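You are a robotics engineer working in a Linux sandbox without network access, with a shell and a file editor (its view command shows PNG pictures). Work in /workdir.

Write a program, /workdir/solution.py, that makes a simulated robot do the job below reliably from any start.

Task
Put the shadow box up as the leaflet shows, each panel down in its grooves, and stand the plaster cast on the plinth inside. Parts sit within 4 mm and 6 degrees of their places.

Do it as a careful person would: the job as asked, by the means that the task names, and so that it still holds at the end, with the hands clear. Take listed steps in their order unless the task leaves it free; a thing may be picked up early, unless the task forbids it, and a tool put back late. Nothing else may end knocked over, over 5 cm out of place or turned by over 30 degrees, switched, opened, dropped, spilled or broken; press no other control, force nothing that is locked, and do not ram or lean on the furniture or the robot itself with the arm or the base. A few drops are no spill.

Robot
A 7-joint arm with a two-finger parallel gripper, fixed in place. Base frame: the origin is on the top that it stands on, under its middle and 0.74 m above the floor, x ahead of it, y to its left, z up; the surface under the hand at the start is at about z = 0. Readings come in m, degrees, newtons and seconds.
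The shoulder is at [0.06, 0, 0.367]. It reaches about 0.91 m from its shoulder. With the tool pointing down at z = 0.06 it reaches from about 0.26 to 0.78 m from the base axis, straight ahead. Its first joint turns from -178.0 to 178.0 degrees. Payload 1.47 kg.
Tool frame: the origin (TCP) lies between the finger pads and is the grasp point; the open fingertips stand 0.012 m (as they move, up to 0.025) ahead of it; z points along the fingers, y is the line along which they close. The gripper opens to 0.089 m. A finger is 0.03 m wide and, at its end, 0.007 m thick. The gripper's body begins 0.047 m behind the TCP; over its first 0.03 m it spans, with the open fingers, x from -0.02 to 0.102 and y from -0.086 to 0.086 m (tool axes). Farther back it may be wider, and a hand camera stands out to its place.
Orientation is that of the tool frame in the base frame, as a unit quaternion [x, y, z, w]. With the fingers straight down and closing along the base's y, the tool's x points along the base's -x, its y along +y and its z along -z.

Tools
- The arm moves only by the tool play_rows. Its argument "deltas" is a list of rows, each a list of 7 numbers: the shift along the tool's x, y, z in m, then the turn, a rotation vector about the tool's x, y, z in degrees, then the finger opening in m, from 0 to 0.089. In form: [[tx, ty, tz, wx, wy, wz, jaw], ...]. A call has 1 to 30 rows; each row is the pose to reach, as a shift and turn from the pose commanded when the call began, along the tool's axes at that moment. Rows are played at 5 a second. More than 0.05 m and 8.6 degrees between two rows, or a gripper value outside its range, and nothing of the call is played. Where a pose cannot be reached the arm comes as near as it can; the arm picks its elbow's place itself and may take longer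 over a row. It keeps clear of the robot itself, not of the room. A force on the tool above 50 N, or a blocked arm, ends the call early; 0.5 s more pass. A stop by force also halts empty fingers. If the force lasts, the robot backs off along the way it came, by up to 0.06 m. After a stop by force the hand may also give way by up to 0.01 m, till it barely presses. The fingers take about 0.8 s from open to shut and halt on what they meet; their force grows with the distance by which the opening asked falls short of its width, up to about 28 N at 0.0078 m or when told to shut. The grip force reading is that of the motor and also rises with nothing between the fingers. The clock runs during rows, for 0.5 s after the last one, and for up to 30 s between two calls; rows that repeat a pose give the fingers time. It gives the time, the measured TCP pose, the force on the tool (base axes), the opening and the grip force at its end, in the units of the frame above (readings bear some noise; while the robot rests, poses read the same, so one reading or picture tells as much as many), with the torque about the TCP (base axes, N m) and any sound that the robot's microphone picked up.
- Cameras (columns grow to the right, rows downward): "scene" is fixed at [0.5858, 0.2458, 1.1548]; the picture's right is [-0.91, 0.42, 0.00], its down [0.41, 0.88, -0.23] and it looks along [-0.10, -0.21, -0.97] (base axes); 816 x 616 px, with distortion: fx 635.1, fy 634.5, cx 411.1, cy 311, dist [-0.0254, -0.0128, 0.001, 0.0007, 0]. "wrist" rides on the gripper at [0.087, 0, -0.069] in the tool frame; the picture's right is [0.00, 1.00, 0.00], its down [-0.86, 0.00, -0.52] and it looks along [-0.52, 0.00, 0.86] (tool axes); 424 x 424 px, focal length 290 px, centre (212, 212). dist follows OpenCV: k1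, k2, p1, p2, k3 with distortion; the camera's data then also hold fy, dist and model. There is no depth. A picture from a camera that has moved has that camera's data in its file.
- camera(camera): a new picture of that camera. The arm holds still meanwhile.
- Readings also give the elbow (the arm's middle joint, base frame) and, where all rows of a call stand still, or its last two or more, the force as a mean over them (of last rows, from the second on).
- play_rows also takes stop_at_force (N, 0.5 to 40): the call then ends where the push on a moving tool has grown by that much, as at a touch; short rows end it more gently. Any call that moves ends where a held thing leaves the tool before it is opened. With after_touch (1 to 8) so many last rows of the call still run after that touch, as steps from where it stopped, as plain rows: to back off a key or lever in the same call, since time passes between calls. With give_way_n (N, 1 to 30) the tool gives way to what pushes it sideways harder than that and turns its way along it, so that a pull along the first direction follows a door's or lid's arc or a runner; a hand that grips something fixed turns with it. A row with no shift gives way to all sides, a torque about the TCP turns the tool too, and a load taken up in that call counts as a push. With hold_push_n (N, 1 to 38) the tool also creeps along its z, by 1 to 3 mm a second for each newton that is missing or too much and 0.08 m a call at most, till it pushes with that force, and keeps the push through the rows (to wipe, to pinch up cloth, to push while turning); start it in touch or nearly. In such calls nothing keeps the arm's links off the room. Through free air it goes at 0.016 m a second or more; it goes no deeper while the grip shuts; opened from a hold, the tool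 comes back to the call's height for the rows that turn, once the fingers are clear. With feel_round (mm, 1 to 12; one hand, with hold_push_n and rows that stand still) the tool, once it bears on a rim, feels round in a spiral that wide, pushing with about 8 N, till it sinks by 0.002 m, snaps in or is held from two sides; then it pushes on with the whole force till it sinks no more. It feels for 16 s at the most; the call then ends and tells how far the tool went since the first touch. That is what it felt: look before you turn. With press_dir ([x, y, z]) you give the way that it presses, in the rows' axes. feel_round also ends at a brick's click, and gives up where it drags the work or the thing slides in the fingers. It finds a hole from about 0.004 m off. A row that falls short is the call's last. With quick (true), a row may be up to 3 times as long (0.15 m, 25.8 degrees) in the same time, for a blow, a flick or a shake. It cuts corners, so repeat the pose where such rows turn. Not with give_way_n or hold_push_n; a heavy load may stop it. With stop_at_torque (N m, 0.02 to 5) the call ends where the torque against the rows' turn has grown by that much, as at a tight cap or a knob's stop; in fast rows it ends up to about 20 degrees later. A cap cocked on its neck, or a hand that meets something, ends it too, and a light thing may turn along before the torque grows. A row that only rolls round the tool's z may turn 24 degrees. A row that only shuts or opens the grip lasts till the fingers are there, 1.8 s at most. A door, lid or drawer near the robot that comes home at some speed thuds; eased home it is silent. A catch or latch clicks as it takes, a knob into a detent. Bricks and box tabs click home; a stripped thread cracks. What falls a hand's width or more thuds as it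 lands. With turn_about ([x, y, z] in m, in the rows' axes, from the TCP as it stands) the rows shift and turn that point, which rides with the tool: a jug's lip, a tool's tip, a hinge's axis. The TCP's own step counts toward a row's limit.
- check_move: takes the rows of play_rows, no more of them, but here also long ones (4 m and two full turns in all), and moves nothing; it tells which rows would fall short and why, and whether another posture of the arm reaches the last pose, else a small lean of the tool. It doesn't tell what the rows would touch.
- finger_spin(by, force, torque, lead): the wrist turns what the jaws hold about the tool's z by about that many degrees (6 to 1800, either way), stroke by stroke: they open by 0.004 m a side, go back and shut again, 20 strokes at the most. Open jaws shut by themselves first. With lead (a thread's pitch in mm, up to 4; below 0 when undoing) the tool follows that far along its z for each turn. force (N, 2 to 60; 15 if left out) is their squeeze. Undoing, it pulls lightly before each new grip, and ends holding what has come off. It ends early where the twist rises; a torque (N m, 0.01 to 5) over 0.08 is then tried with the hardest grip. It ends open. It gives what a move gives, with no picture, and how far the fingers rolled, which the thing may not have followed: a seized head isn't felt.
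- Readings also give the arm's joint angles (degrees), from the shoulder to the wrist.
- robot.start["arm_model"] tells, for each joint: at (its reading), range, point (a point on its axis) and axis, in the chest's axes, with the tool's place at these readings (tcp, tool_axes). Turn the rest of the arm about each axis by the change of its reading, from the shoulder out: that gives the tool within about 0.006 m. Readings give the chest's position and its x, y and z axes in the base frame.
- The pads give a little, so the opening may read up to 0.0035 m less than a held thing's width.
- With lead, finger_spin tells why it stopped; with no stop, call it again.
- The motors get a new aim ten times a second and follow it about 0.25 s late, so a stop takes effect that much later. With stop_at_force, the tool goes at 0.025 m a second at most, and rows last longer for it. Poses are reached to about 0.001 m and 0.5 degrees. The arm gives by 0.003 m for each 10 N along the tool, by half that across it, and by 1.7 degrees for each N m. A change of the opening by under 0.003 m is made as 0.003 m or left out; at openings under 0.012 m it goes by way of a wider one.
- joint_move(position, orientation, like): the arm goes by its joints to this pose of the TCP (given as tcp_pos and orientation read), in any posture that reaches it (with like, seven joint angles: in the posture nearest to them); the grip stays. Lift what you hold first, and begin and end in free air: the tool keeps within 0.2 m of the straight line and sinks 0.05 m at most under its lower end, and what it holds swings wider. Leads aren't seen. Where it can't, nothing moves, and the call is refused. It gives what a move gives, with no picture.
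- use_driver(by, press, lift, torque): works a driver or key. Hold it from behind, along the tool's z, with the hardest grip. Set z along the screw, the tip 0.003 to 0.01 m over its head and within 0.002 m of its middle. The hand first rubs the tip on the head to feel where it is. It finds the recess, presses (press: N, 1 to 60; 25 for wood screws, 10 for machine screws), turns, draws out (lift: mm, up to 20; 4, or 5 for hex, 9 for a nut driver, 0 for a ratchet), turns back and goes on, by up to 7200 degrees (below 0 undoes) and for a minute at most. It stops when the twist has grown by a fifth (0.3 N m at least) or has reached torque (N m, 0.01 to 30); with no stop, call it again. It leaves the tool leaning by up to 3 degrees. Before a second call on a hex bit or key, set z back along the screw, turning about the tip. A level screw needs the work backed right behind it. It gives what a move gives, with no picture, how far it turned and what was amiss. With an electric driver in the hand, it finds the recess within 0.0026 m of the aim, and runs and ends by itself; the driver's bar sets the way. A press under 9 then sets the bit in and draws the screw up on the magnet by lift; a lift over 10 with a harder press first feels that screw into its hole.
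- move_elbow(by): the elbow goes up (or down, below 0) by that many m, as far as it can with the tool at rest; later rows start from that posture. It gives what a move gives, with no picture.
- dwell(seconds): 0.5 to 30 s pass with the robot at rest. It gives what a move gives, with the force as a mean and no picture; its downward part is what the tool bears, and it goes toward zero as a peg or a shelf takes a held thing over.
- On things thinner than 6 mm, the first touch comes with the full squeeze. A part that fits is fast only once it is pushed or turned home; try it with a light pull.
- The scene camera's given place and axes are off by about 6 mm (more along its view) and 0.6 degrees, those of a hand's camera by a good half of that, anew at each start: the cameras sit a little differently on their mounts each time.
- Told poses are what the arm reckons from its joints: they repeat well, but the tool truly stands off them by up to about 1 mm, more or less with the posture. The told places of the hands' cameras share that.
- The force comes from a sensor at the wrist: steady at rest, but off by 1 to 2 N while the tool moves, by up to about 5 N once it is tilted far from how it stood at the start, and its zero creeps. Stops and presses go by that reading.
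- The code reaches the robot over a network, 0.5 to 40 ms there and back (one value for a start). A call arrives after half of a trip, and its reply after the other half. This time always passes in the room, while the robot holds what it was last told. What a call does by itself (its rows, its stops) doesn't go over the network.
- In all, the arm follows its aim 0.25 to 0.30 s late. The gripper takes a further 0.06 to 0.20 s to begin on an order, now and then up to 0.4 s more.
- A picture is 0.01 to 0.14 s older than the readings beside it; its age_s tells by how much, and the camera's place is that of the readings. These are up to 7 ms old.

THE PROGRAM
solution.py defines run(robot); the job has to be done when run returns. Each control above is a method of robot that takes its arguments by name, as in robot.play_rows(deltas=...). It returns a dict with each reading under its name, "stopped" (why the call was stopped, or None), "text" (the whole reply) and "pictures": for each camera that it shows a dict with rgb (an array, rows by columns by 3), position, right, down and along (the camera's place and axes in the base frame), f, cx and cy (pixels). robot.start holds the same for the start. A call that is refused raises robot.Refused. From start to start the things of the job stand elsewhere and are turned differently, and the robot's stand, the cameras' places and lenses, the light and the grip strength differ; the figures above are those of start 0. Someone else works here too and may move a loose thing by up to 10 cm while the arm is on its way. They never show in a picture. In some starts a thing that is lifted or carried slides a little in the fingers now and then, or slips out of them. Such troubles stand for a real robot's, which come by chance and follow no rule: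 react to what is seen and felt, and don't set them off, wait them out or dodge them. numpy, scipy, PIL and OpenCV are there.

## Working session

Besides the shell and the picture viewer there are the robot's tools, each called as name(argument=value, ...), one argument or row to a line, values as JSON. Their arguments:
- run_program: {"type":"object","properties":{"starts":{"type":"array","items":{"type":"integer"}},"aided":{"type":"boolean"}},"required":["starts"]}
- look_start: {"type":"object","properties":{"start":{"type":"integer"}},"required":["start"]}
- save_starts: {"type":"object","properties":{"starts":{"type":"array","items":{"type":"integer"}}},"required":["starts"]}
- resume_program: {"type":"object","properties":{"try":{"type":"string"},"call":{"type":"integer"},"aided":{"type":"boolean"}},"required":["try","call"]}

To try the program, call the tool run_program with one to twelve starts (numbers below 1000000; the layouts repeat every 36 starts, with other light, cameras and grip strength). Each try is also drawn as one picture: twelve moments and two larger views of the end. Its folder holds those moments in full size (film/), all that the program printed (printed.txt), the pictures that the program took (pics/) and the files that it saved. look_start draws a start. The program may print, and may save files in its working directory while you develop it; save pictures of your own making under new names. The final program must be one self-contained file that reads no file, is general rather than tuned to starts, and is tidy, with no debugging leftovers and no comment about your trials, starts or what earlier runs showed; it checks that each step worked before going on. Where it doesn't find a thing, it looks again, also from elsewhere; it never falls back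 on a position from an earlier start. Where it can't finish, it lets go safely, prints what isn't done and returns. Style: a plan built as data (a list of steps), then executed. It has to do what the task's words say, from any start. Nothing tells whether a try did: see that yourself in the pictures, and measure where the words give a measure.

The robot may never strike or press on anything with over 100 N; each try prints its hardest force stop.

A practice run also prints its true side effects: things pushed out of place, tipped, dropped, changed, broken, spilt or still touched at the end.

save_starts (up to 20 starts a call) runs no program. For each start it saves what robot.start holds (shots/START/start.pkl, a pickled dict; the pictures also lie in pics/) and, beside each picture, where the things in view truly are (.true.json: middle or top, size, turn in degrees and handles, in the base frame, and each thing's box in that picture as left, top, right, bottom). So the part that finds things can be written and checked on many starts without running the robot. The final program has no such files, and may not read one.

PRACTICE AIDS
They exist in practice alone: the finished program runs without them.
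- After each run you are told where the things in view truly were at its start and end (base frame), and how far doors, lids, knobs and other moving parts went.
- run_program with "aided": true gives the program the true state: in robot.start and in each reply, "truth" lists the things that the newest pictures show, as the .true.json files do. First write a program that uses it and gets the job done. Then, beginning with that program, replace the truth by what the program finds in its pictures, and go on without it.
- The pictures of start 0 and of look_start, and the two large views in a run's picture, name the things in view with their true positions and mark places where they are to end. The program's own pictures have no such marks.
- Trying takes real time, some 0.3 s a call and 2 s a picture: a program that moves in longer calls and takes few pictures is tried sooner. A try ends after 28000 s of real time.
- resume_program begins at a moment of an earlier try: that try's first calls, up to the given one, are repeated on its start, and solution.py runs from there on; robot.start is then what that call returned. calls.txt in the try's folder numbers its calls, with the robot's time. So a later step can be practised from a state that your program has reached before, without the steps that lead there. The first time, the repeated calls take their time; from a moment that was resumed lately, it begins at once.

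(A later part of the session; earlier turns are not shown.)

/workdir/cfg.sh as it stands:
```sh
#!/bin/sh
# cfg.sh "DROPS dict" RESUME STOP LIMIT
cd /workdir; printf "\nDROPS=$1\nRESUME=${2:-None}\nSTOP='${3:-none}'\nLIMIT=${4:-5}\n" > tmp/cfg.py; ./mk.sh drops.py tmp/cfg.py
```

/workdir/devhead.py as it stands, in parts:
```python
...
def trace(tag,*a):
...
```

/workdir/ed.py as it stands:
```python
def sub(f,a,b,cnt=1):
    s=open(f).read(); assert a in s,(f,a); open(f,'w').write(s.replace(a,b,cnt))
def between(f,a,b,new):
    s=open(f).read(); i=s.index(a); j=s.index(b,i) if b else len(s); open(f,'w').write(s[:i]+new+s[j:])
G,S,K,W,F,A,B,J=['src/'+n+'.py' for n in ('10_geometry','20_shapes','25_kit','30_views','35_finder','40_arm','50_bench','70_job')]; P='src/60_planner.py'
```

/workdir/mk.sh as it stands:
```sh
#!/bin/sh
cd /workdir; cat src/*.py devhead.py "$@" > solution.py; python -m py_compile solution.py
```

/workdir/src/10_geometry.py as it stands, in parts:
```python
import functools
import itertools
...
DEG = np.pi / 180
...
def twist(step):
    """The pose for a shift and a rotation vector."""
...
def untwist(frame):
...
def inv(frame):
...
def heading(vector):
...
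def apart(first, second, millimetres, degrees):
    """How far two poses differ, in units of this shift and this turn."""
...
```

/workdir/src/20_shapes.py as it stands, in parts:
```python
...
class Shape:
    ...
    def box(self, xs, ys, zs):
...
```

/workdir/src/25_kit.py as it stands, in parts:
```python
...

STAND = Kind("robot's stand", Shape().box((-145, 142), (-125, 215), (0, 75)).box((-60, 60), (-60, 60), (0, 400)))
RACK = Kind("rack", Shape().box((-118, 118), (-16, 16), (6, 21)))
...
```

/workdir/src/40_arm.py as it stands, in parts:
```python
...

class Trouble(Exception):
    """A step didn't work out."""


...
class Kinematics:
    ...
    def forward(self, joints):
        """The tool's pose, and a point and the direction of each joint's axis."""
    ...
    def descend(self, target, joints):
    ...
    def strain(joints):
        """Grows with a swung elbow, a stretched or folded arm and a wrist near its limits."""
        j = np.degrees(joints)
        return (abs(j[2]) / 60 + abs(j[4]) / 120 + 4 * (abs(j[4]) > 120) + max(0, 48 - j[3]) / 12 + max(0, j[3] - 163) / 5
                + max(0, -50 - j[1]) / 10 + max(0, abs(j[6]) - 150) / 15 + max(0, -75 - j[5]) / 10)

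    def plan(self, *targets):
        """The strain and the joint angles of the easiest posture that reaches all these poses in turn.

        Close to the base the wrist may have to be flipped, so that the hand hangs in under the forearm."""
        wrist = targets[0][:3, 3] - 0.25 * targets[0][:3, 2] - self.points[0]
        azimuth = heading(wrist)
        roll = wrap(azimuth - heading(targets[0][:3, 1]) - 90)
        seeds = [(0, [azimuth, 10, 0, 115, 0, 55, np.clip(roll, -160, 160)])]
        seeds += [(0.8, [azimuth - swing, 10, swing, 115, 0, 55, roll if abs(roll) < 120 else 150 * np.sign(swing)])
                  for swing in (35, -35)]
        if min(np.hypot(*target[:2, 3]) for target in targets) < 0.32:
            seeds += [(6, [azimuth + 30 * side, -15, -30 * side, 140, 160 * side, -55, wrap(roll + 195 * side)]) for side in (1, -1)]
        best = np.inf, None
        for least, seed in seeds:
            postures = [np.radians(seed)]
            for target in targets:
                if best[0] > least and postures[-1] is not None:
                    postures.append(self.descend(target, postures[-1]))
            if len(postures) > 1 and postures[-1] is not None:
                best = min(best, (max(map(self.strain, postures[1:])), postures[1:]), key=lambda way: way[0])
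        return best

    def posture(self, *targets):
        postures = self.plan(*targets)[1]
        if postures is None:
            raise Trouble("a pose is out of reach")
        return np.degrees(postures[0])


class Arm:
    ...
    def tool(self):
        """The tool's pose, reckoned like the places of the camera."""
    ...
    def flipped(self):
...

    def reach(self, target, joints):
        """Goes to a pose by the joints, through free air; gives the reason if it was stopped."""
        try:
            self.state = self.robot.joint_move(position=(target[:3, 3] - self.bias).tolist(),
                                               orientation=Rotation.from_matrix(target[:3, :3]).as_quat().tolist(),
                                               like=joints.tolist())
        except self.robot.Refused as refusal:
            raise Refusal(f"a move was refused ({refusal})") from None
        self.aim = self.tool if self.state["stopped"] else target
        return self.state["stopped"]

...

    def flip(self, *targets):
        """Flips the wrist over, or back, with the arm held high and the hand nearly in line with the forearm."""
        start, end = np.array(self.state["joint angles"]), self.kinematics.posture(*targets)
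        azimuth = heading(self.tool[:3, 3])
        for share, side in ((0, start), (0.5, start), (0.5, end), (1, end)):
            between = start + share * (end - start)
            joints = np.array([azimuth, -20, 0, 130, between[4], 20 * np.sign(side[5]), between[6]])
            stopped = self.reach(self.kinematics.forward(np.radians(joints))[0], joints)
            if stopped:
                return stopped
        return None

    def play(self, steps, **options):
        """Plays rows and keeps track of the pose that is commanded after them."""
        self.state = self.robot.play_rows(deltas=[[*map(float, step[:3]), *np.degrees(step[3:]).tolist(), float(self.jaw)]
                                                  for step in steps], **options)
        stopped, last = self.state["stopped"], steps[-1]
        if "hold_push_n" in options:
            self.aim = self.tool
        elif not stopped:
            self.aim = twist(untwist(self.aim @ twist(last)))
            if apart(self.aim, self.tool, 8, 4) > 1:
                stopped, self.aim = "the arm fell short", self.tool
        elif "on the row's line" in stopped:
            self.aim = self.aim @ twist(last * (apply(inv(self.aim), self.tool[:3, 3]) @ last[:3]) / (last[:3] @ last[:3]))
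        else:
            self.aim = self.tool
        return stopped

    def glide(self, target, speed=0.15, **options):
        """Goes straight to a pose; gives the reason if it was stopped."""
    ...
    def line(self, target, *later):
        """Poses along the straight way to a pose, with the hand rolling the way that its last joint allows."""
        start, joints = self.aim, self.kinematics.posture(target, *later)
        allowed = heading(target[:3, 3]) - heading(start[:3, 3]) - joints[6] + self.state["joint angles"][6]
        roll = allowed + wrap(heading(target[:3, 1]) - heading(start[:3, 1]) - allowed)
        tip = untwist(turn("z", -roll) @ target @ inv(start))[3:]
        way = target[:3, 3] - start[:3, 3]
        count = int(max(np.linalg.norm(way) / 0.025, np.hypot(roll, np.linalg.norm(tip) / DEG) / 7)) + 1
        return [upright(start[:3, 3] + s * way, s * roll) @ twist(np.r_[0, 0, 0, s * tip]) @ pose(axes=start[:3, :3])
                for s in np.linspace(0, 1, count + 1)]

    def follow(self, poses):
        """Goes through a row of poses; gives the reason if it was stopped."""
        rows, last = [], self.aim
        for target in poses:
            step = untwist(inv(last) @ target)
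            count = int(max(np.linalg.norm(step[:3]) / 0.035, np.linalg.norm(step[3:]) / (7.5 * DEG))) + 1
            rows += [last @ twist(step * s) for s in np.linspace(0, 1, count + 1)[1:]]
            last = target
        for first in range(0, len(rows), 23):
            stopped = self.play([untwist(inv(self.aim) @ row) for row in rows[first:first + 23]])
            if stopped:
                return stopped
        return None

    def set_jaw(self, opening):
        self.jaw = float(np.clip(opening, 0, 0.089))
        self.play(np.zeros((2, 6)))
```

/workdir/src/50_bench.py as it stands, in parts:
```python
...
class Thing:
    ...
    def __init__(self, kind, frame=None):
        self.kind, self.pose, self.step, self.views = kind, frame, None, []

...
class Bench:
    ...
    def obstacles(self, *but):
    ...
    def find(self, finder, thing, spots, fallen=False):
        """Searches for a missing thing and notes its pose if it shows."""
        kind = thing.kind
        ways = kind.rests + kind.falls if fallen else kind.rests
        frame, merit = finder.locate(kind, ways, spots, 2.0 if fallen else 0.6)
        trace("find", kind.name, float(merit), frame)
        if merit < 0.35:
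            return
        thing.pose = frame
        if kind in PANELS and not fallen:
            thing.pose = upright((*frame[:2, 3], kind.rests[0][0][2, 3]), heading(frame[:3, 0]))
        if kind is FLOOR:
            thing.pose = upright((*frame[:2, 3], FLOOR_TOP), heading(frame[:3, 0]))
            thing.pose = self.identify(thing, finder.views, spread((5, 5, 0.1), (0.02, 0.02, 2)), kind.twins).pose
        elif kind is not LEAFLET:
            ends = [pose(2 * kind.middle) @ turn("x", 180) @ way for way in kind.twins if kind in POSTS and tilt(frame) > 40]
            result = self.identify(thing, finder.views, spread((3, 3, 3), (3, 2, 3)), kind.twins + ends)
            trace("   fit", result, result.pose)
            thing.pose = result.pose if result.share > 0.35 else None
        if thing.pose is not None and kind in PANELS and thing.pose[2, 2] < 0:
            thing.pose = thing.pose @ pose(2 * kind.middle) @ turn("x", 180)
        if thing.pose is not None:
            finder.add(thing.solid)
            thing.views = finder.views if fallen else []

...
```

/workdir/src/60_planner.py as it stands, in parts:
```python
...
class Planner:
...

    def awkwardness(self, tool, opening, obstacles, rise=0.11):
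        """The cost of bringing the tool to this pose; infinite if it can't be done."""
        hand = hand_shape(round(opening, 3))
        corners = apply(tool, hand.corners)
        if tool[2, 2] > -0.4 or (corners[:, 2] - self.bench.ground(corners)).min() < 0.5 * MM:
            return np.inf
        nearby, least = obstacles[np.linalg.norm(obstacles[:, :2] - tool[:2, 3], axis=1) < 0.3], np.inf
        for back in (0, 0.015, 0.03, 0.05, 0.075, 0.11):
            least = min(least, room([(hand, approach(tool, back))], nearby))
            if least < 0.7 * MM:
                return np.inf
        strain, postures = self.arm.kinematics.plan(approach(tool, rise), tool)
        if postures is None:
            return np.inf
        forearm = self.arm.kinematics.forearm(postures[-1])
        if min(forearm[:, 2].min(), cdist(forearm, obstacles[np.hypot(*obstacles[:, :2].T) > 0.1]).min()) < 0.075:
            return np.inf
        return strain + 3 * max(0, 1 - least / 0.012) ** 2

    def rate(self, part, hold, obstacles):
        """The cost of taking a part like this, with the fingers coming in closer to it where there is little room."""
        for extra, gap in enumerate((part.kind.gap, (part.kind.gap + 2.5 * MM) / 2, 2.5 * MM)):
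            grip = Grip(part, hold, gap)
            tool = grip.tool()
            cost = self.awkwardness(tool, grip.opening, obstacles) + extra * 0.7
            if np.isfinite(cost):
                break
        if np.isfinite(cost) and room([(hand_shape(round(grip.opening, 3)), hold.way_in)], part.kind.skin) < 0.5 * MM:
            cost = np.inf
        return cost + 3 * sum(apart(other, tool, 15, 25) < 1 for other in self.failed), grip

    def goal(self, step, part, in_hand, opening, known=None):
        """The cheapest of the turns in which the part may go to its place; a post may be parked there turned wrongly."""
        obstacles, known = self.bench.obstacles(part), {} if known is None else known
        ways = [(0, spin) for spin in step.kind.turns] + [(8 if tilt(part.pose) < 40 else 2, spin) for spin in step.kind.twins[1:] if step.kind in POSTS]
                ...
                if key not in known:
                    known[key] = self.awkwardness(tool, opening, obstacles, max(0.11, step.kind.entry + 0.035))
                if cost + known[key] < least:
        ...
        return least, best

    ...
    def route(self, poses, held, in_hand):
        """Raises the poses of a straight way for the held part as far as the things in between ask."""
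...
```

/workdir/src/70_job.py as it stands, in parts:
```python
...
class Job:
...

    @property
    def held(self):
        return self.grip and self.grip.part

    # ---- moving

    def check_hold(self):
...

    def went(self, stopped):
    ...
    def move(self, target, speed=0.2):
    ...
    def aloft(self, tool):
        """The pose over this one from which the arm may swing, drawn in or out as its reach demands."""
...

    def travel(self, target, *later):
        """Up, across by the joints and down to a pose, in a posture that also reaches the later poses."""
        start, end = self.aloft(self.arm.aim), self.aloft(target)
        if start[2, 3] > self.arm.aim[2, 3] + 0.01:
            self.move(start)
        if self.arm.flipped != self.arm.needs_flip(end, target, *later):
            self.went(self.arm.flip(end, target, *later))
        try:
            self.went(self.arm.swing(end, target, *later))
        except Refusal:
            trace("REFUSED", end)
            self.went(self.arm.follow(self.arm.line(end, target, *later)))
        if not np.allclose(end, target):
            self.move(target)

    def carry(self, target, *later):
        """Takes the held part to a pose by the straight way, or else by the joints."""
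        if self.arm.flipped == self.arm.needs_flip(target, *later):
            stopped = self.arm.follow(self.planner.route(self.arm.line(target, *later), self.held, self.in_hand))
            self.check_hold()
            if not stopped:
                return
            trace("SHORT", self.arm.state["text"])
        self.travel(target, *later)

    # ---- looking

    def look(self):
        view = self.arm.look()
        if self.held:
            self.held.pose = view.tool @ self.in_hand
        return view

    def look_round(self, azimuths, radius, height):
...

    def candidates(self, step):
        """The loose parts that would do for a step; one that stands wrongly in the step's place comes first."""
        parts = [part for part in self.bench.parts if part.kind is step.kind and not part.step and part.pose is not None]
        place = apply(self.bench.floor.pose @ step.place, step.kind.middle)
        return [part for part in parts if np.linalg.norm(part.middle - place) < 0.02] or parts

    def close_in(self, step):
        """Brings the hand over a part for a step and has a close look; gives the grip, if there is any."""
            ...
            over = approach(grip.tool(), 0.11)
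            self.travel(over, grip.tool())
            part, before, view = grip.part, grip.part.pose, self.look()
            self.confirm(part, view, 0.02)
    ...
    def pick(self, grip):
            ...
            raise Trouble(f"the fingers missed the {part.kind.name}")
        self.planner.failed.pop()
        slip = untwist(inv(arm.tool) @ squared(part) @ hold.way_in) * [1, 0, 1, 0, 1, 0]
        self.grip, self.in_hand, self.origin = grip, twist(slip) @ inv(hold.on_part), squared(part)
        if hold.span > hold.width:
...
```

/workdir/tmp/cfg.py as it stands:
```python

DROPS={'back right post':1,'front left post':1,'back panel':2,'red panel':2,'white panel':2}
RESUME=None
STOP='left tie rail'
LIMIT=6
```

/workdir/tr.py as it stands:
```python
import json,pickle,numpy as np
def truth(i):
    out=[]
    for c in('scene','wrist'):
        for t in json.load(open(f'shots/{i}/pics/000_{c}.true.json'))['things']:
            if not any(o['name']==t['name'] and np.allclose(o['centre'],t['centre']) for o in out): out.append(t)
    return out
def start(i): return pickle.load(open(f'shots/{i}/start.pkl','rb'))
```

View /workdir/tmp/m.png

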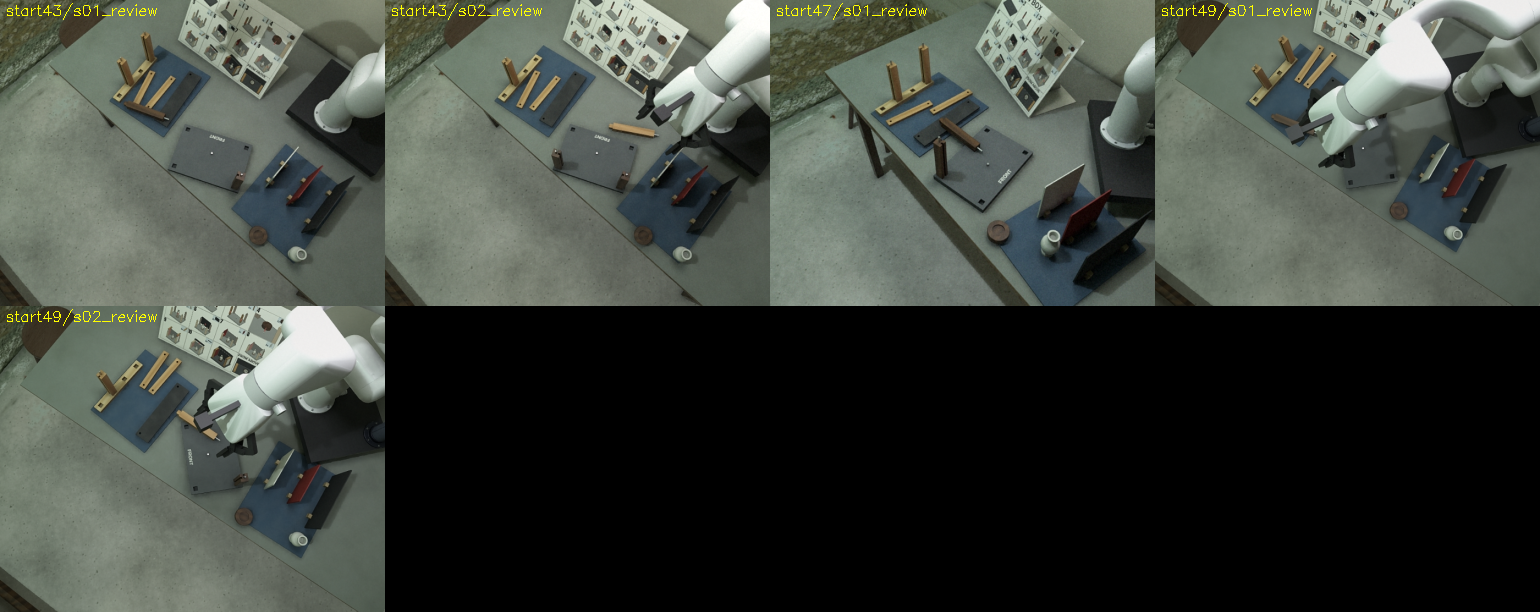

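```bash
cd /workdir; python - <<'E'
from ed import *
between(A,"    @property\n    def flipped(self):","    def reach(",'''    @property
    def joints(self):
        return np.array(self.state["joint angles"])

''')
between(A,"    def flip(self","    def play(",'''    def unwind(self, end):
        """Turns the forearm towards quite another posture in short stages, with the arm held high and nearly straight."""
        start, azimuth = self.joints, heading(self.tool[:3, 3])
        for share, side in ((0, start), (0.5, start), (0.5, end), (1, end)):
            here, between = self.joints, np.clip(start + share * (end - start), -166, 166)
            way = [azimuth, -20, 0, 130, between[4], 20 * np.sign(side[5]), between[6]] - here
            for part in np.linspace(0, 1, int(abs(way[:4]).max() / 65) + 2)[1:]:
                joints = here + part * way
                with contextlib.suppress(Refusal):
                    if self.reach(self.kinematics.forward(np.radians(joints))[0], joints):
                        return self.state["stopped"]
        return None

''')
sub(G,"import functools","import contextlib\nimport functools")
sub(A,'self.state["joint angles"][6]',"self.joints[6]")
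between(A,"    def follow(self","    def set_jaw",'''    def rows(self, poses):
        """Poses in short steps through all of these."""
        rows = []
        for last, target in zip([self.aim, *poses], poses):
            step = untwist(inv(last) @ target)
            count = int(max(np.linalg.norm(step[:3]) / 0.035, np.linalg.norm(step[3:]) / (7.5 * DEG))) + 1
            rows += [last @ twist(step * s) for s in np.linspace(0, 1, count + 1)[1:]]
        return rows

    def can_follow(self, poses):
        """Whether the arm can go through these poses from its posture without straining or whirling a joint."""
        joints = np.radians(self.joints)
        for row in self.rows(poses):
            before, joints = joints, self.kinematics.descend(row, joints)
            if joints is None or abs(joints - before).max() > 17 * DEG or self.kinematics.strain(joints) > EASY:
                return False
        return True

    def follow(self, poses):
        """Goes through a row of poses; gives the reason if it was stopped."""
        rows = self.rows(poses)
        for first in range(0, len(rows), 23):
            stopped = self.play([untwist(inv(self.aim) @ row) for row in rows[first:first + 23]])
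            if stopped:
                return stopped
        return None

''')
sub(A,"class Trouble(Exception):","EASY = 5.0\n\n\nclass Trouble(Exception):")
sub(A,'''                best = min(best, (max(map(self.strain, postures[1:])), postures[1:]), key=lambda way: way[0])''',
'''                whirl = np.degrees(np.ptp([joints[4] for joints in postures[1:]]))
                best = min(best, (max(map(self.strain, postures[1:])) + max(0, whirl - 15) / 12, postures[1:]), key=lambda way: way[0])''')
sub(A,"max(0, -75 - j[5]) / 10)","max(0, -75 - j[5]) / 10 + max(0, 17 - abs(j[5])) / 5)")
sub(A,"a wrist near its limits.","a wrist that is straight or near its limits.")
sub(P,"def awkwardness(self, tool, opening, obstacles, rise=0.11):","def awkwardness(self, tool, opening, obstacles, rise=0.11, most_strain=EASY):")
sub(P,"        if postures is None:\n","        if strain > most_strain:\n")
sub(P,"max(0.11, step.kind.entry + 0.035))","max(0.11, step.kind.entry + 0.035), 2 * EASY)")
sub(P,"cost + 3 * sum(apart(other","cost + 4 * sum(apart(other")
between(J,"    def travel(self","    # ---- looking",'''    def travel(self, target, *later):
        """Up, across by the joints and down to a pose, in a posture that also reaches the later poses."""
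        arm = self.arm
        start, end = self.aloft(arm.aim), self.aloft(target)
        if start[2, 3] > arm.aim[2, 3] + 0.01:
            stopped = arm.glide(start, 0.2)
            self.went(stopped if arm.aim[2, 3] < start[2, 3] - 0.03 else None)
        joints = arm.kinematics.posture(end, target, *later)
        if abs(joints - arm.joints)[[2, 4]].max() > 100:
            trace("unwind", arm.joints, joints)
            self.went(arm.unwind(joints))
        try:
            self.went(arm.reach(end, joints))
        except Refusal:
            trace("REFUSED", end)
            poses = arm.line(end, target, *later)
            self.went(arm.follow(poses) if arm.can_follow(poses) else arm.unwind(joints) or arm.reach(end, joints))
        if not np.allclose(end, target):
            self.move(target)

    def carry(self, target, *later):
        """Takes the held part to a pose by the straight way, or else by the joints."""
        poses = self.planner.route(self.arm.line(target, *later), self.held, self.in_hand)
        if self.arm.can_follow([*poses, *later]):
            stopped = self.arm.follow(poses)
            self.check_hold()
            if not stopped:
                return
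            trace("SHORT", self.arm.state["text"])
        trace("JOINTS")
        self.travel(target, *later)

''')
between(J,"    def candidates(self","    def close_in",'''    def candidates(self, step):
        """The loose parts that would do for a step; one that has gone astray comes first, as it may be in the way."""
        parts = [part for part in self.bench.parts if part.kind is step.kind and not part.step and part.pose is not None]
        return [part for part in parts if part.astray] or parts

''')
sub(B,"self.kind, self.pose, self.step, self.views = kind, frame, None, []","self.kind, self.pose, self.step, self.views, self.astray = kind, frame, None, [], False")
sub(B,"            thing.views = finder.views if fallen else []","            thing.views, thing.astray = finder.views if fallen else [], fallen")
sub(J,"        self.planner.failed.pop()\n","        self.planner.failed.pop()\n        part.astray = True\n")
sub(J,'''            self.travel(over, grip.tool())
''','''            self.planner.failed.append(grip.tool())
            self.travel(over, grip.tool())
            self.planner.failed.pop()
''')
sub(K,".box((-60, 60), (-60, 60), (0, 400)))",".box((-60, 110), (-55, 55), (0, 400)))")
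sub(P,"obstacles[np.hypot(*obstacles[:, :2].T) > 0.1]","obstacles[np.hypot(*obstacles[:, :2].T) > 0.13]")
E
./mk.sh; cat t4.py; export OMP_NUM_THREADS=1 OPENBLAS_NUM_THREADS=1; time timeout 570 python -u t4.py 24 10 30 19 22 16 11 2 7 8 33 34 1 14 | cut -c1-200
```

```text
from dev import *
import time
class R: pass
from tr import start
st=start(0); r=R(); r.start=st
arm=Arm(r)
for s in map(int,sys.argv[1:]):
    P=true_parts(s); b=Bench(); b.parts=[]
    for k,T,t in P:
        if k is FLOOR: b.floor.pose=T
        else:
            if k is CAST and t>45: T=None
            b.parts.append(Thing(k,T))
    class F:
        def add(s,x): pass
    b.add_fixtures(F(),WHITE_PANEL); b.add_fixtures(F(),CORNER_POST)
    pl=Planner(arm,b); out=[]; t0=time.time()
    import dev
    for step in PLAN:
        L=[]; dev.trace=lambda *a:L.append(a)
        try:
            g=pl.choose(step,[p for p in b.parts if p.kind is step.kind and not p.step and p.pose is not None]); out.append('%.1f%s'%(L[-1][1],'n' if g.opening<g.hold.width+0.007 else '')); g.part.pose=b.floor.pose@step.place; g.part.step=step
        except (Trouble,AttributeError) as e: out.append('XX')
    print(s,' '.join(out),'%.0fs'%(time.time()-t0))
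24 0.0 3.0 0.0 4.9 4.4 6.8 0.0 0.6 8.1 1.3 7.6 0.0 18s
10 2.7 0.0 2.6 0.0 3.4 1.1 0.0 7.0 0.0 5.5 0.0 1.0 15s
30 0.0 1.1 0.0 3.9 3.7 1.7 0.0 0.0 5.9 0.0 3.4 0.0 10s
19 3.8 0.6 0.9 0.0 3.3 0.8 0.0 4.6 0.8 2.6 3.5 0.0 15s
22 0.0 1.0 0.0 3.5 3.3 0.8 0.0 0.0 3.9 0.1 2.5 0.0 11s
16 3.0 0.2 0.6 0.0 3.0 1.2 0.0 2.4 0.7 2.0 1.6 0.0 10s
11 0.0 1.6 0.0 0.6 1.9 2.2 0.0 0.0 0.6 0.0 1.6 0.0 7s
2 0.0 1.9 0.0 0.3 1.7 0.0 0.0 0.0 0.2 0.0 0.0 0.9 3s
7 1.2 3.3 0.8 0.6 1.1 0.0 0.0 1.1 1.4 0.0 0.4 0.0 5s
8 0.0 0.8 0.0 0.0 1.6 2.4 0.0 0.5 1.4 0.5 0.0 0.0 5s
33 0.7 4.2 0.0 1.2 3.6 4.7 0.0 0.4 0.9 0.0 0.7 0.0 11s
34 3.8 1.4 0.0 0.4 3.1 2.8 0.0 1.0 0.4 1.2 0.9 0.0 8s
1 0.0 1.3 0.0 0.7 1.6 0.0 0.0 0.0 0.0 0.0 5.5 0.0 5s
14 0.0 1.0 1.3 0.6 2.5 0.0 0.0 0.1 0.7 0.0 4.3 1.8 6s
real	2m12.617s
user	2m12.348s
sys	0m0.144s
```

```bash
cd /workdir; ./cfg.sh "{'back right post':1,'front left post':1,'back panel':2,'red panel':2,'white panel':2}" None "left tie rail" 6
```

```text
(no output)
```

run_program(
  starts=[43,47,49],
  aided=true,
)

```text
start 43: the program ran to its end; ended at 196 s after 71 calls; force stops 0; side effects: none; picture: runs/030_start43/film.png
truly, at the start (base frame, m): stage floor middle [0.422, -0.228, 0.014], turned -67.0 degrees; corner post middle [0.47, -0.644, 0.099], turned 97.0 degrees; corner post middle [0.341, -0.659, 0.099], turned 97.0 degrees; end post middle [0.406, -0.652, 0.099], turned 97.0 degrees; end post middle [0.277, -0.667, 0.099], turned 97.0 degrees; back panel middle [0.315, 0.158, 0.083], turned 180.0 degrees; side panel middle [0.315, 0.068, 0.083], turned 180.0 degrees; side panel middle [0.315, -0.022, 0.083], turned 180.0 degrees; tie rail middle [0.387, -0.598, 0.011], turned 20.0 degrees; tie rail middle [0.357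, -0.538, 0.011], turned -173.0 degrees; roof shade middle [0.328, -0.465, 0.017], turned -173.0 degrees; turning plinth middle [0.519, 0.059, 0.016], turned -29.0 degrees; plaster cast middle [0.49, 0.179, 0.052], turned -123.0 degrees; leaflet middle [0.029, -0.452, 0.133], turned 91.0 degrees; parts board middle [0.339, -0.555, 0.011], turned 97.0 degrees
truly, at the end (base frame, m): stage floor middle [0.422, -0.228, 0.014], turned -67.0 degrees; corner post middle [0.47, -0.644, 0.099], turned 97.0 degrees; corner post middle [0.341, -0.659, 0.099], turned 97.0 degrees; end post middle [0.406, -0.652, 0.099], turned 97.0 degrees; end post middle [0.277, -0.667, 0.099], turned 97.0 degrees; back panel middle [0.315, 0.158, 0.083], turned 180.0 degrees; side panel middle [0.315, 0.068, 0.083], turned 180.0 degrees; side panel middle [0.315, -0.022, 0.083], turned 180.0 degrees; tie rail middle [0.387, -0.598, 0.011], turned 20.0 degrees; tie rail middle [0.357, -0.538, 0.011], turned -173.0 degrees; roof shade middle [0.328, -0.465, 0.017], turned -173.0 degrees; turning plinth middle [0.519, 0.059, 0.016], turned -29.0 degrees; plaster cast middle [0.49, 0.179, 0.052], turned -123.0 degrees
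back left post: the corner post has been moved
back left post: the corner post has been moved
back left post: the corner post has been moved
enough at back left post

start 47: the program crashed; ended at 110 s after 58 calls; force stops 0; side effects: stage post0 is still touched; picture: runs/030_start47/film.png
truly, at the start (base frame, m): stage floor middle [0.449, 0.089, 0.014], turned -123.0 degrees; corner post middle [0.806, -0.102, 0.099], turned 140.0 degrees; corner post middle [0.722, -0.201, 0.099], turned 140.0 degrees; end post middle [0.764, -0.152, 0.099], turned 140.0 degrees; end post middle [0.681, -0.251, 0.099], turned 140.0 degrees; back panel middle [0.135, 0.348, 0.083], turned -142.0 degrees; side panel middle [0.191, 0.278, 0.083], turned -142.0 degrees; side panel middle [0.247, 0.207, 0.083], turned -142.0 degrees; tie rail middle [0.713, -0.099, 0.011], turned 41.0 degrees; tie rail middle [0.58, -0.167, 0.011], turned 44.0 degrees; roof shade middle [0.58, -0.069, 0.017], turned -130.0 degrees; turning plinth middle [0.399, 0.305, 0.017], turned 57.0 degrees; plaster cast middle [0.273, 0.34, 0.052], turned -56.0 degrees; leaflet middle [0.337, -0.355, 0.133], turned 120.0 degrees; parts board middle [0.649, -0.127, 0.011], turned 140.0 degrees
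truly, at the end (base frame, m): stage floor middle [0.449, 0.089, 0.014], turned -123.0 degrees; corner post middle [0.806, -0.102, 0.13], turned 140.0 degrees; corner post middle [0.569, 0.142, 0.096], turned -123.0 degrees; end post middle [0.764, -0.152, 0.099], turned 140.0 degrees; end post middle [0.681, -0.251, 0.099], turned 140.0 degrees; back panel middle [0.135, 0.348, 0.083], turned -142.0 degrees; side panel middle [0.191, 0.278, 0.083], turned -142.0 degrees; side panel middle [0.247, 0.207, 0.083], turned -142.0 degrees; tie rail middle [0.713, -0.099, 0.011], turned 41.0 degrees; tie rail middle [0.58, -0.167, 0.011], turned 44.0 degrees; roof shade middle [0.58, -0.069, 0.017], turned -130.0 degrees; turning plinth middle [0.399, 0.305, 0.017], turned 57.0 degrees; plaster cast middle [0.273, 0.34, 0.052], turned -56.0 degrees; parts board middle [0.649, -0.127, 0.011], turned 140.0 degrees
Traceback (most recent call last):
  File "solution.py", line 1991, in run
    try: job.work()
         ~~~~~~~~^^
  File "solution.py", line 1866, in work
    self.tackle(step)
    ~~~~~~~~~~~^^^^^^
  File "solution.py", line 1970, in _t
    _tackle(job,step)
    ~~~~~~~^^^^^^^^^^
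  File "solution.py", line 1854, in tackle
    self.seat(step)
    ~~~~~~~~~^^^^^^
  File "solution.py", line 1952, in _drop_seat
    if arm.needs_flip(tg): return _seat(job,step)
       ^^^^^^^^^^^^^^
AttributeError: 'Arm' object has no attribute 'needs_flip'

start 49: the program crashed; ended at 135 s after 71 calls; force stops 0; side effects: stage post0 is still touched; picture: runs/030_start49/film.png
truly, at the start (base frame, m): stage floor middle [0.439, 0.111, 0.014], turned 87.0 degrees; corner post middle [0.793, -0.144, 0.099], turned 130.0 degrees; corner post middle [0.693, -0.228, 0.099], turned 130.0 degrees; end post middle [0.743, -0.186, 0.099], turned 130.0 degrees; end post middle [0.643, -0.269, 0.099], turned 130.0 degrees; back panel middle [0.114, 0.343, 0.083], turned -134.0 degrees; side panel middle [0.179, 0.28, 0.083], turned -134.0 degrees; side panel middle [0.243, 0.217, 0.083], turned -134.0 degrees; tie rail middle [0.579, -0.245, 0.011], turned -133.0 degrees; tie rail middle [0.544, -0.212, 0.011], turned 41.0 degrees; roof shade middle [0.576, -0.072, 0.017], turned -140.0 degrees; turning plinth middle [0.378, 0.34, 0.017], turned 146.0 degrees; plaster cast middle [0.228, 0.443, 0.052], turned 59.0 degrees; parts board middle [0.634, -0.141, 0.011], turned 130.0 degrees; leaflet middle [0.32, -0.316, 0.133], turned 140.0 degrees
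truly, at the end (base frame, m): stage floor middle [0.439, 0.111, 0.014], turned 87.0 degrees; corner post middle [0.793, -0.144, 0.129], turned 130.0 degrees; corner post middle [0.361, 0.005, 0.096], turned 86.0 degrees; end post middle [0.743, -0.186, 0.099], turned 130.0 degrees; end post middle [0.643, -0.269, 0.099], turned 130.0 degrees; back panel middle [0.114, 0.343, 0.083], turned -134.0 degrees; side panel middle [0.179, 0.28, 0.083], turned -134.0 degrees; side panel middle [0.243, 0.217, 0.083], turned -134.0 degrees; tie rail middle [0.579, -0.245, 0.011], turned -133.0 degrees; tie rail middle [0.544, -0.212, 0.011], turned 41.0 degrees; roof shade middle [0.576, -0.072, 0.017], turned -140.0 degrees; turning plinth middle [0.378, 0.34, 0.017], turned 146.0 degrees; plaster cast middle [0.228, 0.443, 0.052], turned 59.0 degrees; parts board middle [0.634, -0.141, 0.011], turned 130.0 degrees
Traceback (most recent call last):
  File "solution.py", line 1991, in run
    try: job.work()
         ~~~~~~~~^^
  File "solution.py", line 1866, in work
    self.tackle(step)
    ~~~~~~~~~~~^^^^^^
  File "solution.py", line 1970, in _t
    _tackle(job,step)
    ~~~~~~~^^^^^^^^^^
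  File "solution.py", line 1854, in tackle
    self.seat(step)
    ~~~~~~~~~^^^^^^
  File "solution.py", line 1952, in _drop_seat
    if arm.needs_flip(tg): return _seat(job,step)
       ^^^^^^^^^^^^^^
AttributeError: 'Arm' object has no attribute 'needs_flip'
```

```bash
cd /workdir; ls; wc -l src/*; cat mk.sh cfg.sh tf.sh; cat drops.py; cat devhead.py
```

```text
__pycache__
cam.py
cfg.sh
dev.py
devhead.py
drops.py
ed.py
exp1.py
exp2.py
exp3.py
exp4.py
exp5.py
exp6.py
exp7.py
exp8.py
exphead.py
lg.py
lib0.py
mk.sh
mont.py
pics
runs
shots
sm.py
solution.py
src
start0
t1.py
t2.py
t3.py
t3.sh
t4.py
t5.py
t6.py
t7.py
t8.py
tf.sh
tmp
tr.py
truthfind.py
   85 src/10_geometry.py
  186 src/20_shapes.py
  196 src/25_kit.py
  258 src/30_views.py
  159 src/35_finder.py
  223 src/40_arm.py
  166 src/50_bench.py
  188 src/60_planner.py
  428 src/70_job.py
 1889 total
#!/bin/sh
cd /workdir; cat src/*.py devhead.py "$@" > solution.py; python -m py_compile solution.py
#!/bin/sh
# cfg.sh "DROPS dict" RESUME STOP LIMIT
cd /workdir; printf "\nDROPS=$1\nRESUME=${2:-None}\nSTOP='${3:-none}'\nLIMIT=${4:-5}\n" > tmp/cfg.py; ./mk.sh drops.py tmp/cfg.py
#!/bin/sh
# tf.sh run start from-pattern [lines]
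sed -n "/$3/,\$p" /workdir/runs/$(printf %03d $1)_start$2/trace.txt | grep -v "review\|built\|still\|held:\|^==" | cut -c1-150 | head -${4:-40}

import time
_R=np.random.default_rng(int(time.time()))
_D=[0]; _S=[0]
def snap(job,tag):
    pic=job.arm.robot.camera(camera='scene'); _S[0]+=1
    cv2.imwrite('s%02d_%s.png'%(_S[0],tag),np.asarray(pic['pictures']['scene']['rgb'])[...,::-1])
    pickle.dump(pic.get('truth'),open('s%02d.pkl'%_S[0],'wb'))
_seat=Job.seat
def _drop_seat(job,step):
    if DROPS.get(step.name,0)<=0: return _seat(job,step)
    DROPS[step.name]-=1; arm,p=job.arm,job.held; _TRIES[0]=0
    _,place=job.planner.goal(step,p,job.in_hand,job.grip.opening)
    tg=shift(z=step.kind.entry+0.038)@job.bench.floor.pose@place@inv(job.in_hand)
    if arm.needs_flip(tg): return _seat(job,step)
    rows,last=[],arm.aim
    for target in job.planner.route(arm.line(tg),p,job.in_hand):
        st=untwist(inv(last)@target); c=int(max(np.linalg.norm(st[:3])/0.035,np.linalg.norm(st[3:])/(7.5*DEG)))+1
        rows+=[last@twist(st*s) for s in np.linspace(0,1,c+1)[1:]]; last=target
    n=int(_R.integers(0,len(rows))); k=max(0,n-15)
    if k: arm.follow(rows[:k])
    steps=[untwist(inv(arm.aim)@r) for r in rows[k:n+3]]; w=job.grip.hold.width+0.008
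    arm.state=arm.robot.play_rows(deltas=[[*map(float,s[:3]),*np.degrees(s[3:]).tolist(),0.0 if i+k<n else w] for i,s in enumerate(steps)]); arm.aim=arm.tool
    arm.set_jaw(w); arm.set_jaw(0); print('DROP',step.name,n,len(rows),arm.opening)
    job.check_hold(); _seat(job,step)
Job.seat=_drop_seat
_TRIES=[0]; _tackle=Job.tackle; _LAST=[None]
class Enough(Exception): pass
def _t(job,step):
    if step is not _LAST[0]: _TRIES[0]=0
    _LAST[0]=step; _TRIES[0]+=1
    if _TRIES[0]>LIMIT or step.name==STOP: raise Enough()
    _tackle(job,step)
Job.tackle=_t
_review=Bench.review
def _rv(b,views,spots):
    _review(b,views,spots); snap(_JOB[0],'review')
Bench.review=_rv
KN={k.name:k for k in (FLOOR,CORNER_POST,END_POST,PLINTH,CAST,BACK_PANEL,RED_PANEL,WHITE_PANEL,RAIL,ROOF,STAND,RACK,HOLDER,LEAFLET)}
def run(robot):
    job=Job(robot); b=job.bench
    if RESUME:
        d=pickle.load(open('/workdir/runs/%s/v%03d.pkl'%RESUME,'rb')); b.parts=[]; b.fixtures=[]; b.grey=d['grey']; b.boards=d['boards']; job.arm.mount_error[:]=d['me']
        for n,T,s,h in d['parts']:
            k=KN[n]
            if k is FLOOR: b.floor.pose=T
            elif k is LEAFLET: b.leaflet.pose=T
            elif k in KIT: b.parts.append(Thing(k,None if h else T))
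            else: b.fixtures.append(Thing(k,T))
        for p in b.parts: b.judge(p)
        for k in set(KIT): b.parts+=[Thing(k) for _ in range(KIT.count(k)-sum(p.kind is k for p in b.parts))]
        b.parts.sort(key=lambda p:KIT.index(p.kind)); job.arm.look()
    else: job.survey()
    try: job.work()
    except Enough: print('enough at',_LAST[0].name)
    job.move(job.aloft(shift(z=0.04)@job.arm.aim))


import pickle
np.set_printoptions(precision=2,suppress=True,linewidth=200)
_U=spread((1,1,1),(1,1,1))
_N=[0]; _ARM=[None]
def trace(tag,*a):
    out=[]
    for x in a:
        if isinstance(x,Fit): out.append('share %.2f sup %d'%(x.share,x.sought))
        elif isinstance(x,np.ndarray) and x.shape==(4,4): out.append(str(untwist(x)/_U).replace('  ',' ').replace('  ',' ').replace('  ',' '))
        elif isinstance(x,float): out.append('%.4f'%x)
        else: out.append(str(x).replace('\n','; ')[:330])
    with open('trace.txt','a') as f: _print('  t%.0f v%d %s:'%(_ARM[0].state['time_s'] if _ARM[0] else 0,_N[0]-1,tag),*out,file=f)
import builtins; _print=builtins.print
def print(*a):
    with open('trace.txt','a') as f: _print(*a,file=f)
    if str(a[0])!='==': _print(*a)
_init=Arm.__init__
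def _i(self,robot): _init(self,_Rob(robot)); _ARM[0]=self
Arm.__init__=_i
def _look(self):
    r=self.robot.camera(camera="wrist"); p=r["pictures"]["wrist"]
    v=View(p,self.opening,self.mount_error); ch=v.tool[:3,3]-self.tool[:3,3]; self.bias,self.aim=self.bias+ch,pose(ch)@self.aim
    q={k:w for k,w in p.items() if k!='rgb'}; q['png']=cv2.imencode('.png',np.asarray(p['rgb']))[1]
    J=_JOB[0]
    pickle.dump(dict(pic=q,opening=self.opening,me=self.mount_error.copy(),truth=r.get('truth'),t=self.state['time_s'],
        parts=[(a.kind.name,a.pose,a.step is not None,a is J.held) for a in J.bench.others()],grey=J.bench.grey,boards=J.bench.boards,in_hand=J.in_hand),open('v%03d.pkl'%_N[0],'wb')); _N[0]+=1
    T=r.get('truth')
    if T and J.held:
        k=J.held.kind; P=v.tool@J.in_hand; c=apply(P,(k.skin.max(0)+k.skin.min(0))/2)
        t=min(T,key=lambda t:np.linalg.norm(c-t['centre'])); trace('TRUTH',t['name'],(apply(inv(v.tool),t['centre'])-apply(inv(v.tool),c))/MM,t['tilt'])
    return v
Arm.look=_look
_LOG=[]
class _Rob:
    def __init__(s,r): s.r=r; s.start=r.start; s.Refused=r.Refused
    def __getattr__(s,n):
        def f(**k):
            x=getattr(s.r,n)(**k)
            if n!='camera':
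                _LOG.append((n,k,{a:b for a,b in x.items() if a not in('pictures','truth')})); pickle.dump(_LOG[-1],open('log.pkl','ab'))
            return x
        return f

_JOB=[None]; _ji=Job.__init__
def _j(self,robot): _ji(self,robot); _JOB[0]=self
Job.__init__=_j
```

```bash
cd /workdir; cat runs/030_start43/trace.txt | cut -c1-260 | head -60; cat runs/030_start43/printed.txt | tail -20
```

```text
  t7 v2 find: stage floor 0.8372 [ 429.99 -228.28 18.71 -1.23 -0.67 112.28]
  t21 v6 cal: share 0.48 sup 1165 [ 3.92 1.9 -6.41 -0.42 -1.59 4.69]
  t36 v12 find: leaflet 0.6873 [ -11.71 -447.76 264.01 23.37 -25.2 -91.56]
  t36 v12 find: red panel 0.7085 [307.94 96.35 158.64 3.66 -0.79 -2.89]
  t36 v12    fit: share 0.33 sup 179 [302.29 91.62 156.77 4.08 -0.09 -3.88]
  t36 v12 find: back panel 0.5219 [334.35 182.86 156.82 0.09 -5.77 175.23]
  t36 v12    fit: share 0.33 sup 172 [333.94 178.58 156.68 -0.25 -8.25 174.65]
  t36 v12 find: white panel 1.3201 [337.35 1.67 155.46 0.98 2.01 -1.93]
  t36 v12    fit: share 0.39 sup 279 [336.3 -0.67 156.93 1.41 0.07 -5.55]
  t36 v12 find: end post 0.8343 [ 372.14 -662.33 170.54 -0.19 0.53 75.04]
  t36 v12    fit: share 0.42 sup 111 [ 365.23 -663.47 166.23 0.8 -1.43 -15.06]
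  t36 v12 find: end post 0.8280 [ 266.9 -675.51 171.72 -0.97 -0.87 12.76]
  t36 v12    fit: share 0.44 sup 69 [ 267.81 -679.07 175.51 -0.04 -0.33 104.77]
  t36 v12 find: corner post 0.9543 [ 446.47 -630.98 170.6 0.06 -0.36 6.06]
  t36 v12    fit: share 0.47 sup 182 [ 445.46 -634.62 175.49 -0.39 3.13 -175.32]
  t36 v12 find: corner post 0.7294 [ 334.73 -681.34 173.19 -0.76 -2.48 14.34]
  t36 v12    fit: share 0.41 sup 100 [ 335.12 -682.02 175.43 0.98 -1.69 18.44]
  t36 v12 find: roof shade 0.5640 [ 311.24 -460.51 17.05 0.45 1.23 1.32]
  t36 v12    fit: share 0.34 sup 323 [ 310.74 -464.19 10.22 -3.42 -2.99 -177.65]
  t36 v12 find: tie rail 1.1481 [ 368.77 -561.49 13.48 -0.22 -0.01 0.73]
  t36 v12    fit: share 0.48 sup 173 [ 366.35 -564.81 13.33 -2.24 -1.46 1.94]
  t36 v12 find: tie rail 1.0556 [ 363.47 -536.92 12.69 -0.2 -0.15 2.86]
  t36 v12    fit: share 0.52 sup 195 [ 361.28 -538.85 13.89 -6.35 -1.52 1.88]
  t36 v12 find: plinth 0.4036 [531.51 75. 24.09 2.37 -0.88 3.14]
  t36 v12    fit: share 0.26 sup 133 [530.95 72.61 27.25 1.5 -0.25 3.16]
  t36 v12 find: cast 0.6269 [482.02 187.49 96.36 -1.72 -1.05 -2.69]
  t36 v12    fit: share 0.25 sup 12 [481.66 187.83 97.27 -1.5 -0.82 -2.7 ]
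  t36 v12 board: [ 331.93 -547.54 0. 0. 0. 4.4 ] [0.15 0.13]
  t36 v12 board: [360. 77.5 0. 0. 0. 90. ] [0.14 0.17]
== back left post
  t36 v12 choose: 0.7236 [ 0. 0. -20. -120.95 -120.95 -12.71] 0.0400 True
  t70 v13 still: share 0.38 sup 68 [-1.8 -3.49 -0.11 -0.37 0.1 -0.93]
  t70 v13 pick: share 0.42 sup 69 [-1.58 -2.66 1.75 -0.73 0.2 -1.2 ]
  t74 v14 still: share 0.34 sup 71 [-10.81 2. -0.01 -0.6 -0.01 0.16]
back left post: the corner post has been moved
== back left post
  t82 v17 review: white panel share 0.37 sup 13 [-2.47 -0.56 0.09 -0.1 0.39 -0.1 ]
  t82 v17 review: end post share 0.32 sup 63 [ 3.53 5.15 -0.54 0.06 -0.84 -0.51]
  t82 v17 review: end post share 0.25 sup 89 [ 1.2 4.46 -0.14 0.53 -0.06 0.06]
  t82 v17 review: corner post share 0.26 sup 90 [ 1.51 3.42 -0.21 0.21 -0.21 -0.1 ]
  t82 v17 review: tie rail share 0.25 sup 97 [ 1.19 1.51 -0.26 0.01 0.02 0.74]
  t82 v17 review: tie rail share 0.47 sup 111 [-1.19 6.7 0.41 0.08 0. -0.05]
  t82 v17 find: red panel -0.2405 [ 337.37 -606.09 0.92 44.38 107.96 97.91]
  t82 v17 find: back panel 0.1078 [ 253.59 -357.3 114.93 -107.1 32.16 130.9 ]
  t82 v17 find: end post 1.2761 [ 448.79 -593.12 85.41 37.97 53.92 96.64]
  t82 v17    fit: share 0.48 sup 138 [ 331.25 -636.88 -2.15 15.33 -121.98 15.02]
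  t82 v17 find: end post 1.0658 [ 327.75 -561.31 90.74 43.9 -45.9 -70.38]
  t82 v17    fit: share 0.45 sup 149 [ 456.17 -551.02 13.06 83.97 94.48 54.65]
  t82 v17 find: corner post 0.7680 [ 454.86 -626.16 173.52 -4.54 -0.54 10.43]
  t82 v17    fit: share 0.49 sup 132 [ 456.68 -627.03 172.83 -2.81 3.96 95.91]
  t82 v17 find: corner post 0.6717 [ 333.39 -667.14 165.59 -1.28 -0.88 70.52]
  t82 v17    fit: share 0.46 sup 59 [ 335.29 -672.38 168.65 0.97 -1.19 -22.98]
  t82 v17 find: roof shade 0.4431 [ 390.29 -352.41 126.5 -12.7 80.35 13.78]
  t82 v17    fit: share 0.30 sup 137 [ 393.04 -357.42 125.63 -111.23 -21.06 -128.77]
  t82 v17 find: tie rail 0.9737 [ 372.97 -614.4 55.66 42.99 -2.78 -158.69]
  t82 v17    fit: share 0.50 sup 128 [ 377.26 -617.62 49.1 42.8 -2.65 -156.64]
  t82 v17 find: plinth 0.4958 [ 293.67 -659.31 34.67 90.24 -2.61 4.89]
  t82 v17    fit: share 0.37 sup 65 [ 295.5 -657.46 37.42 86.52 -3.07 4.43]
  t82 v17 find: cast 0.1922 [ 107.2 -555.67 45.11 58.96 -73.91 -70.81]
== back left post
back left post: the corner post has been moved
back left post: the corner post has been moved
back left post: the corner post has been moved
enough at back left post
```

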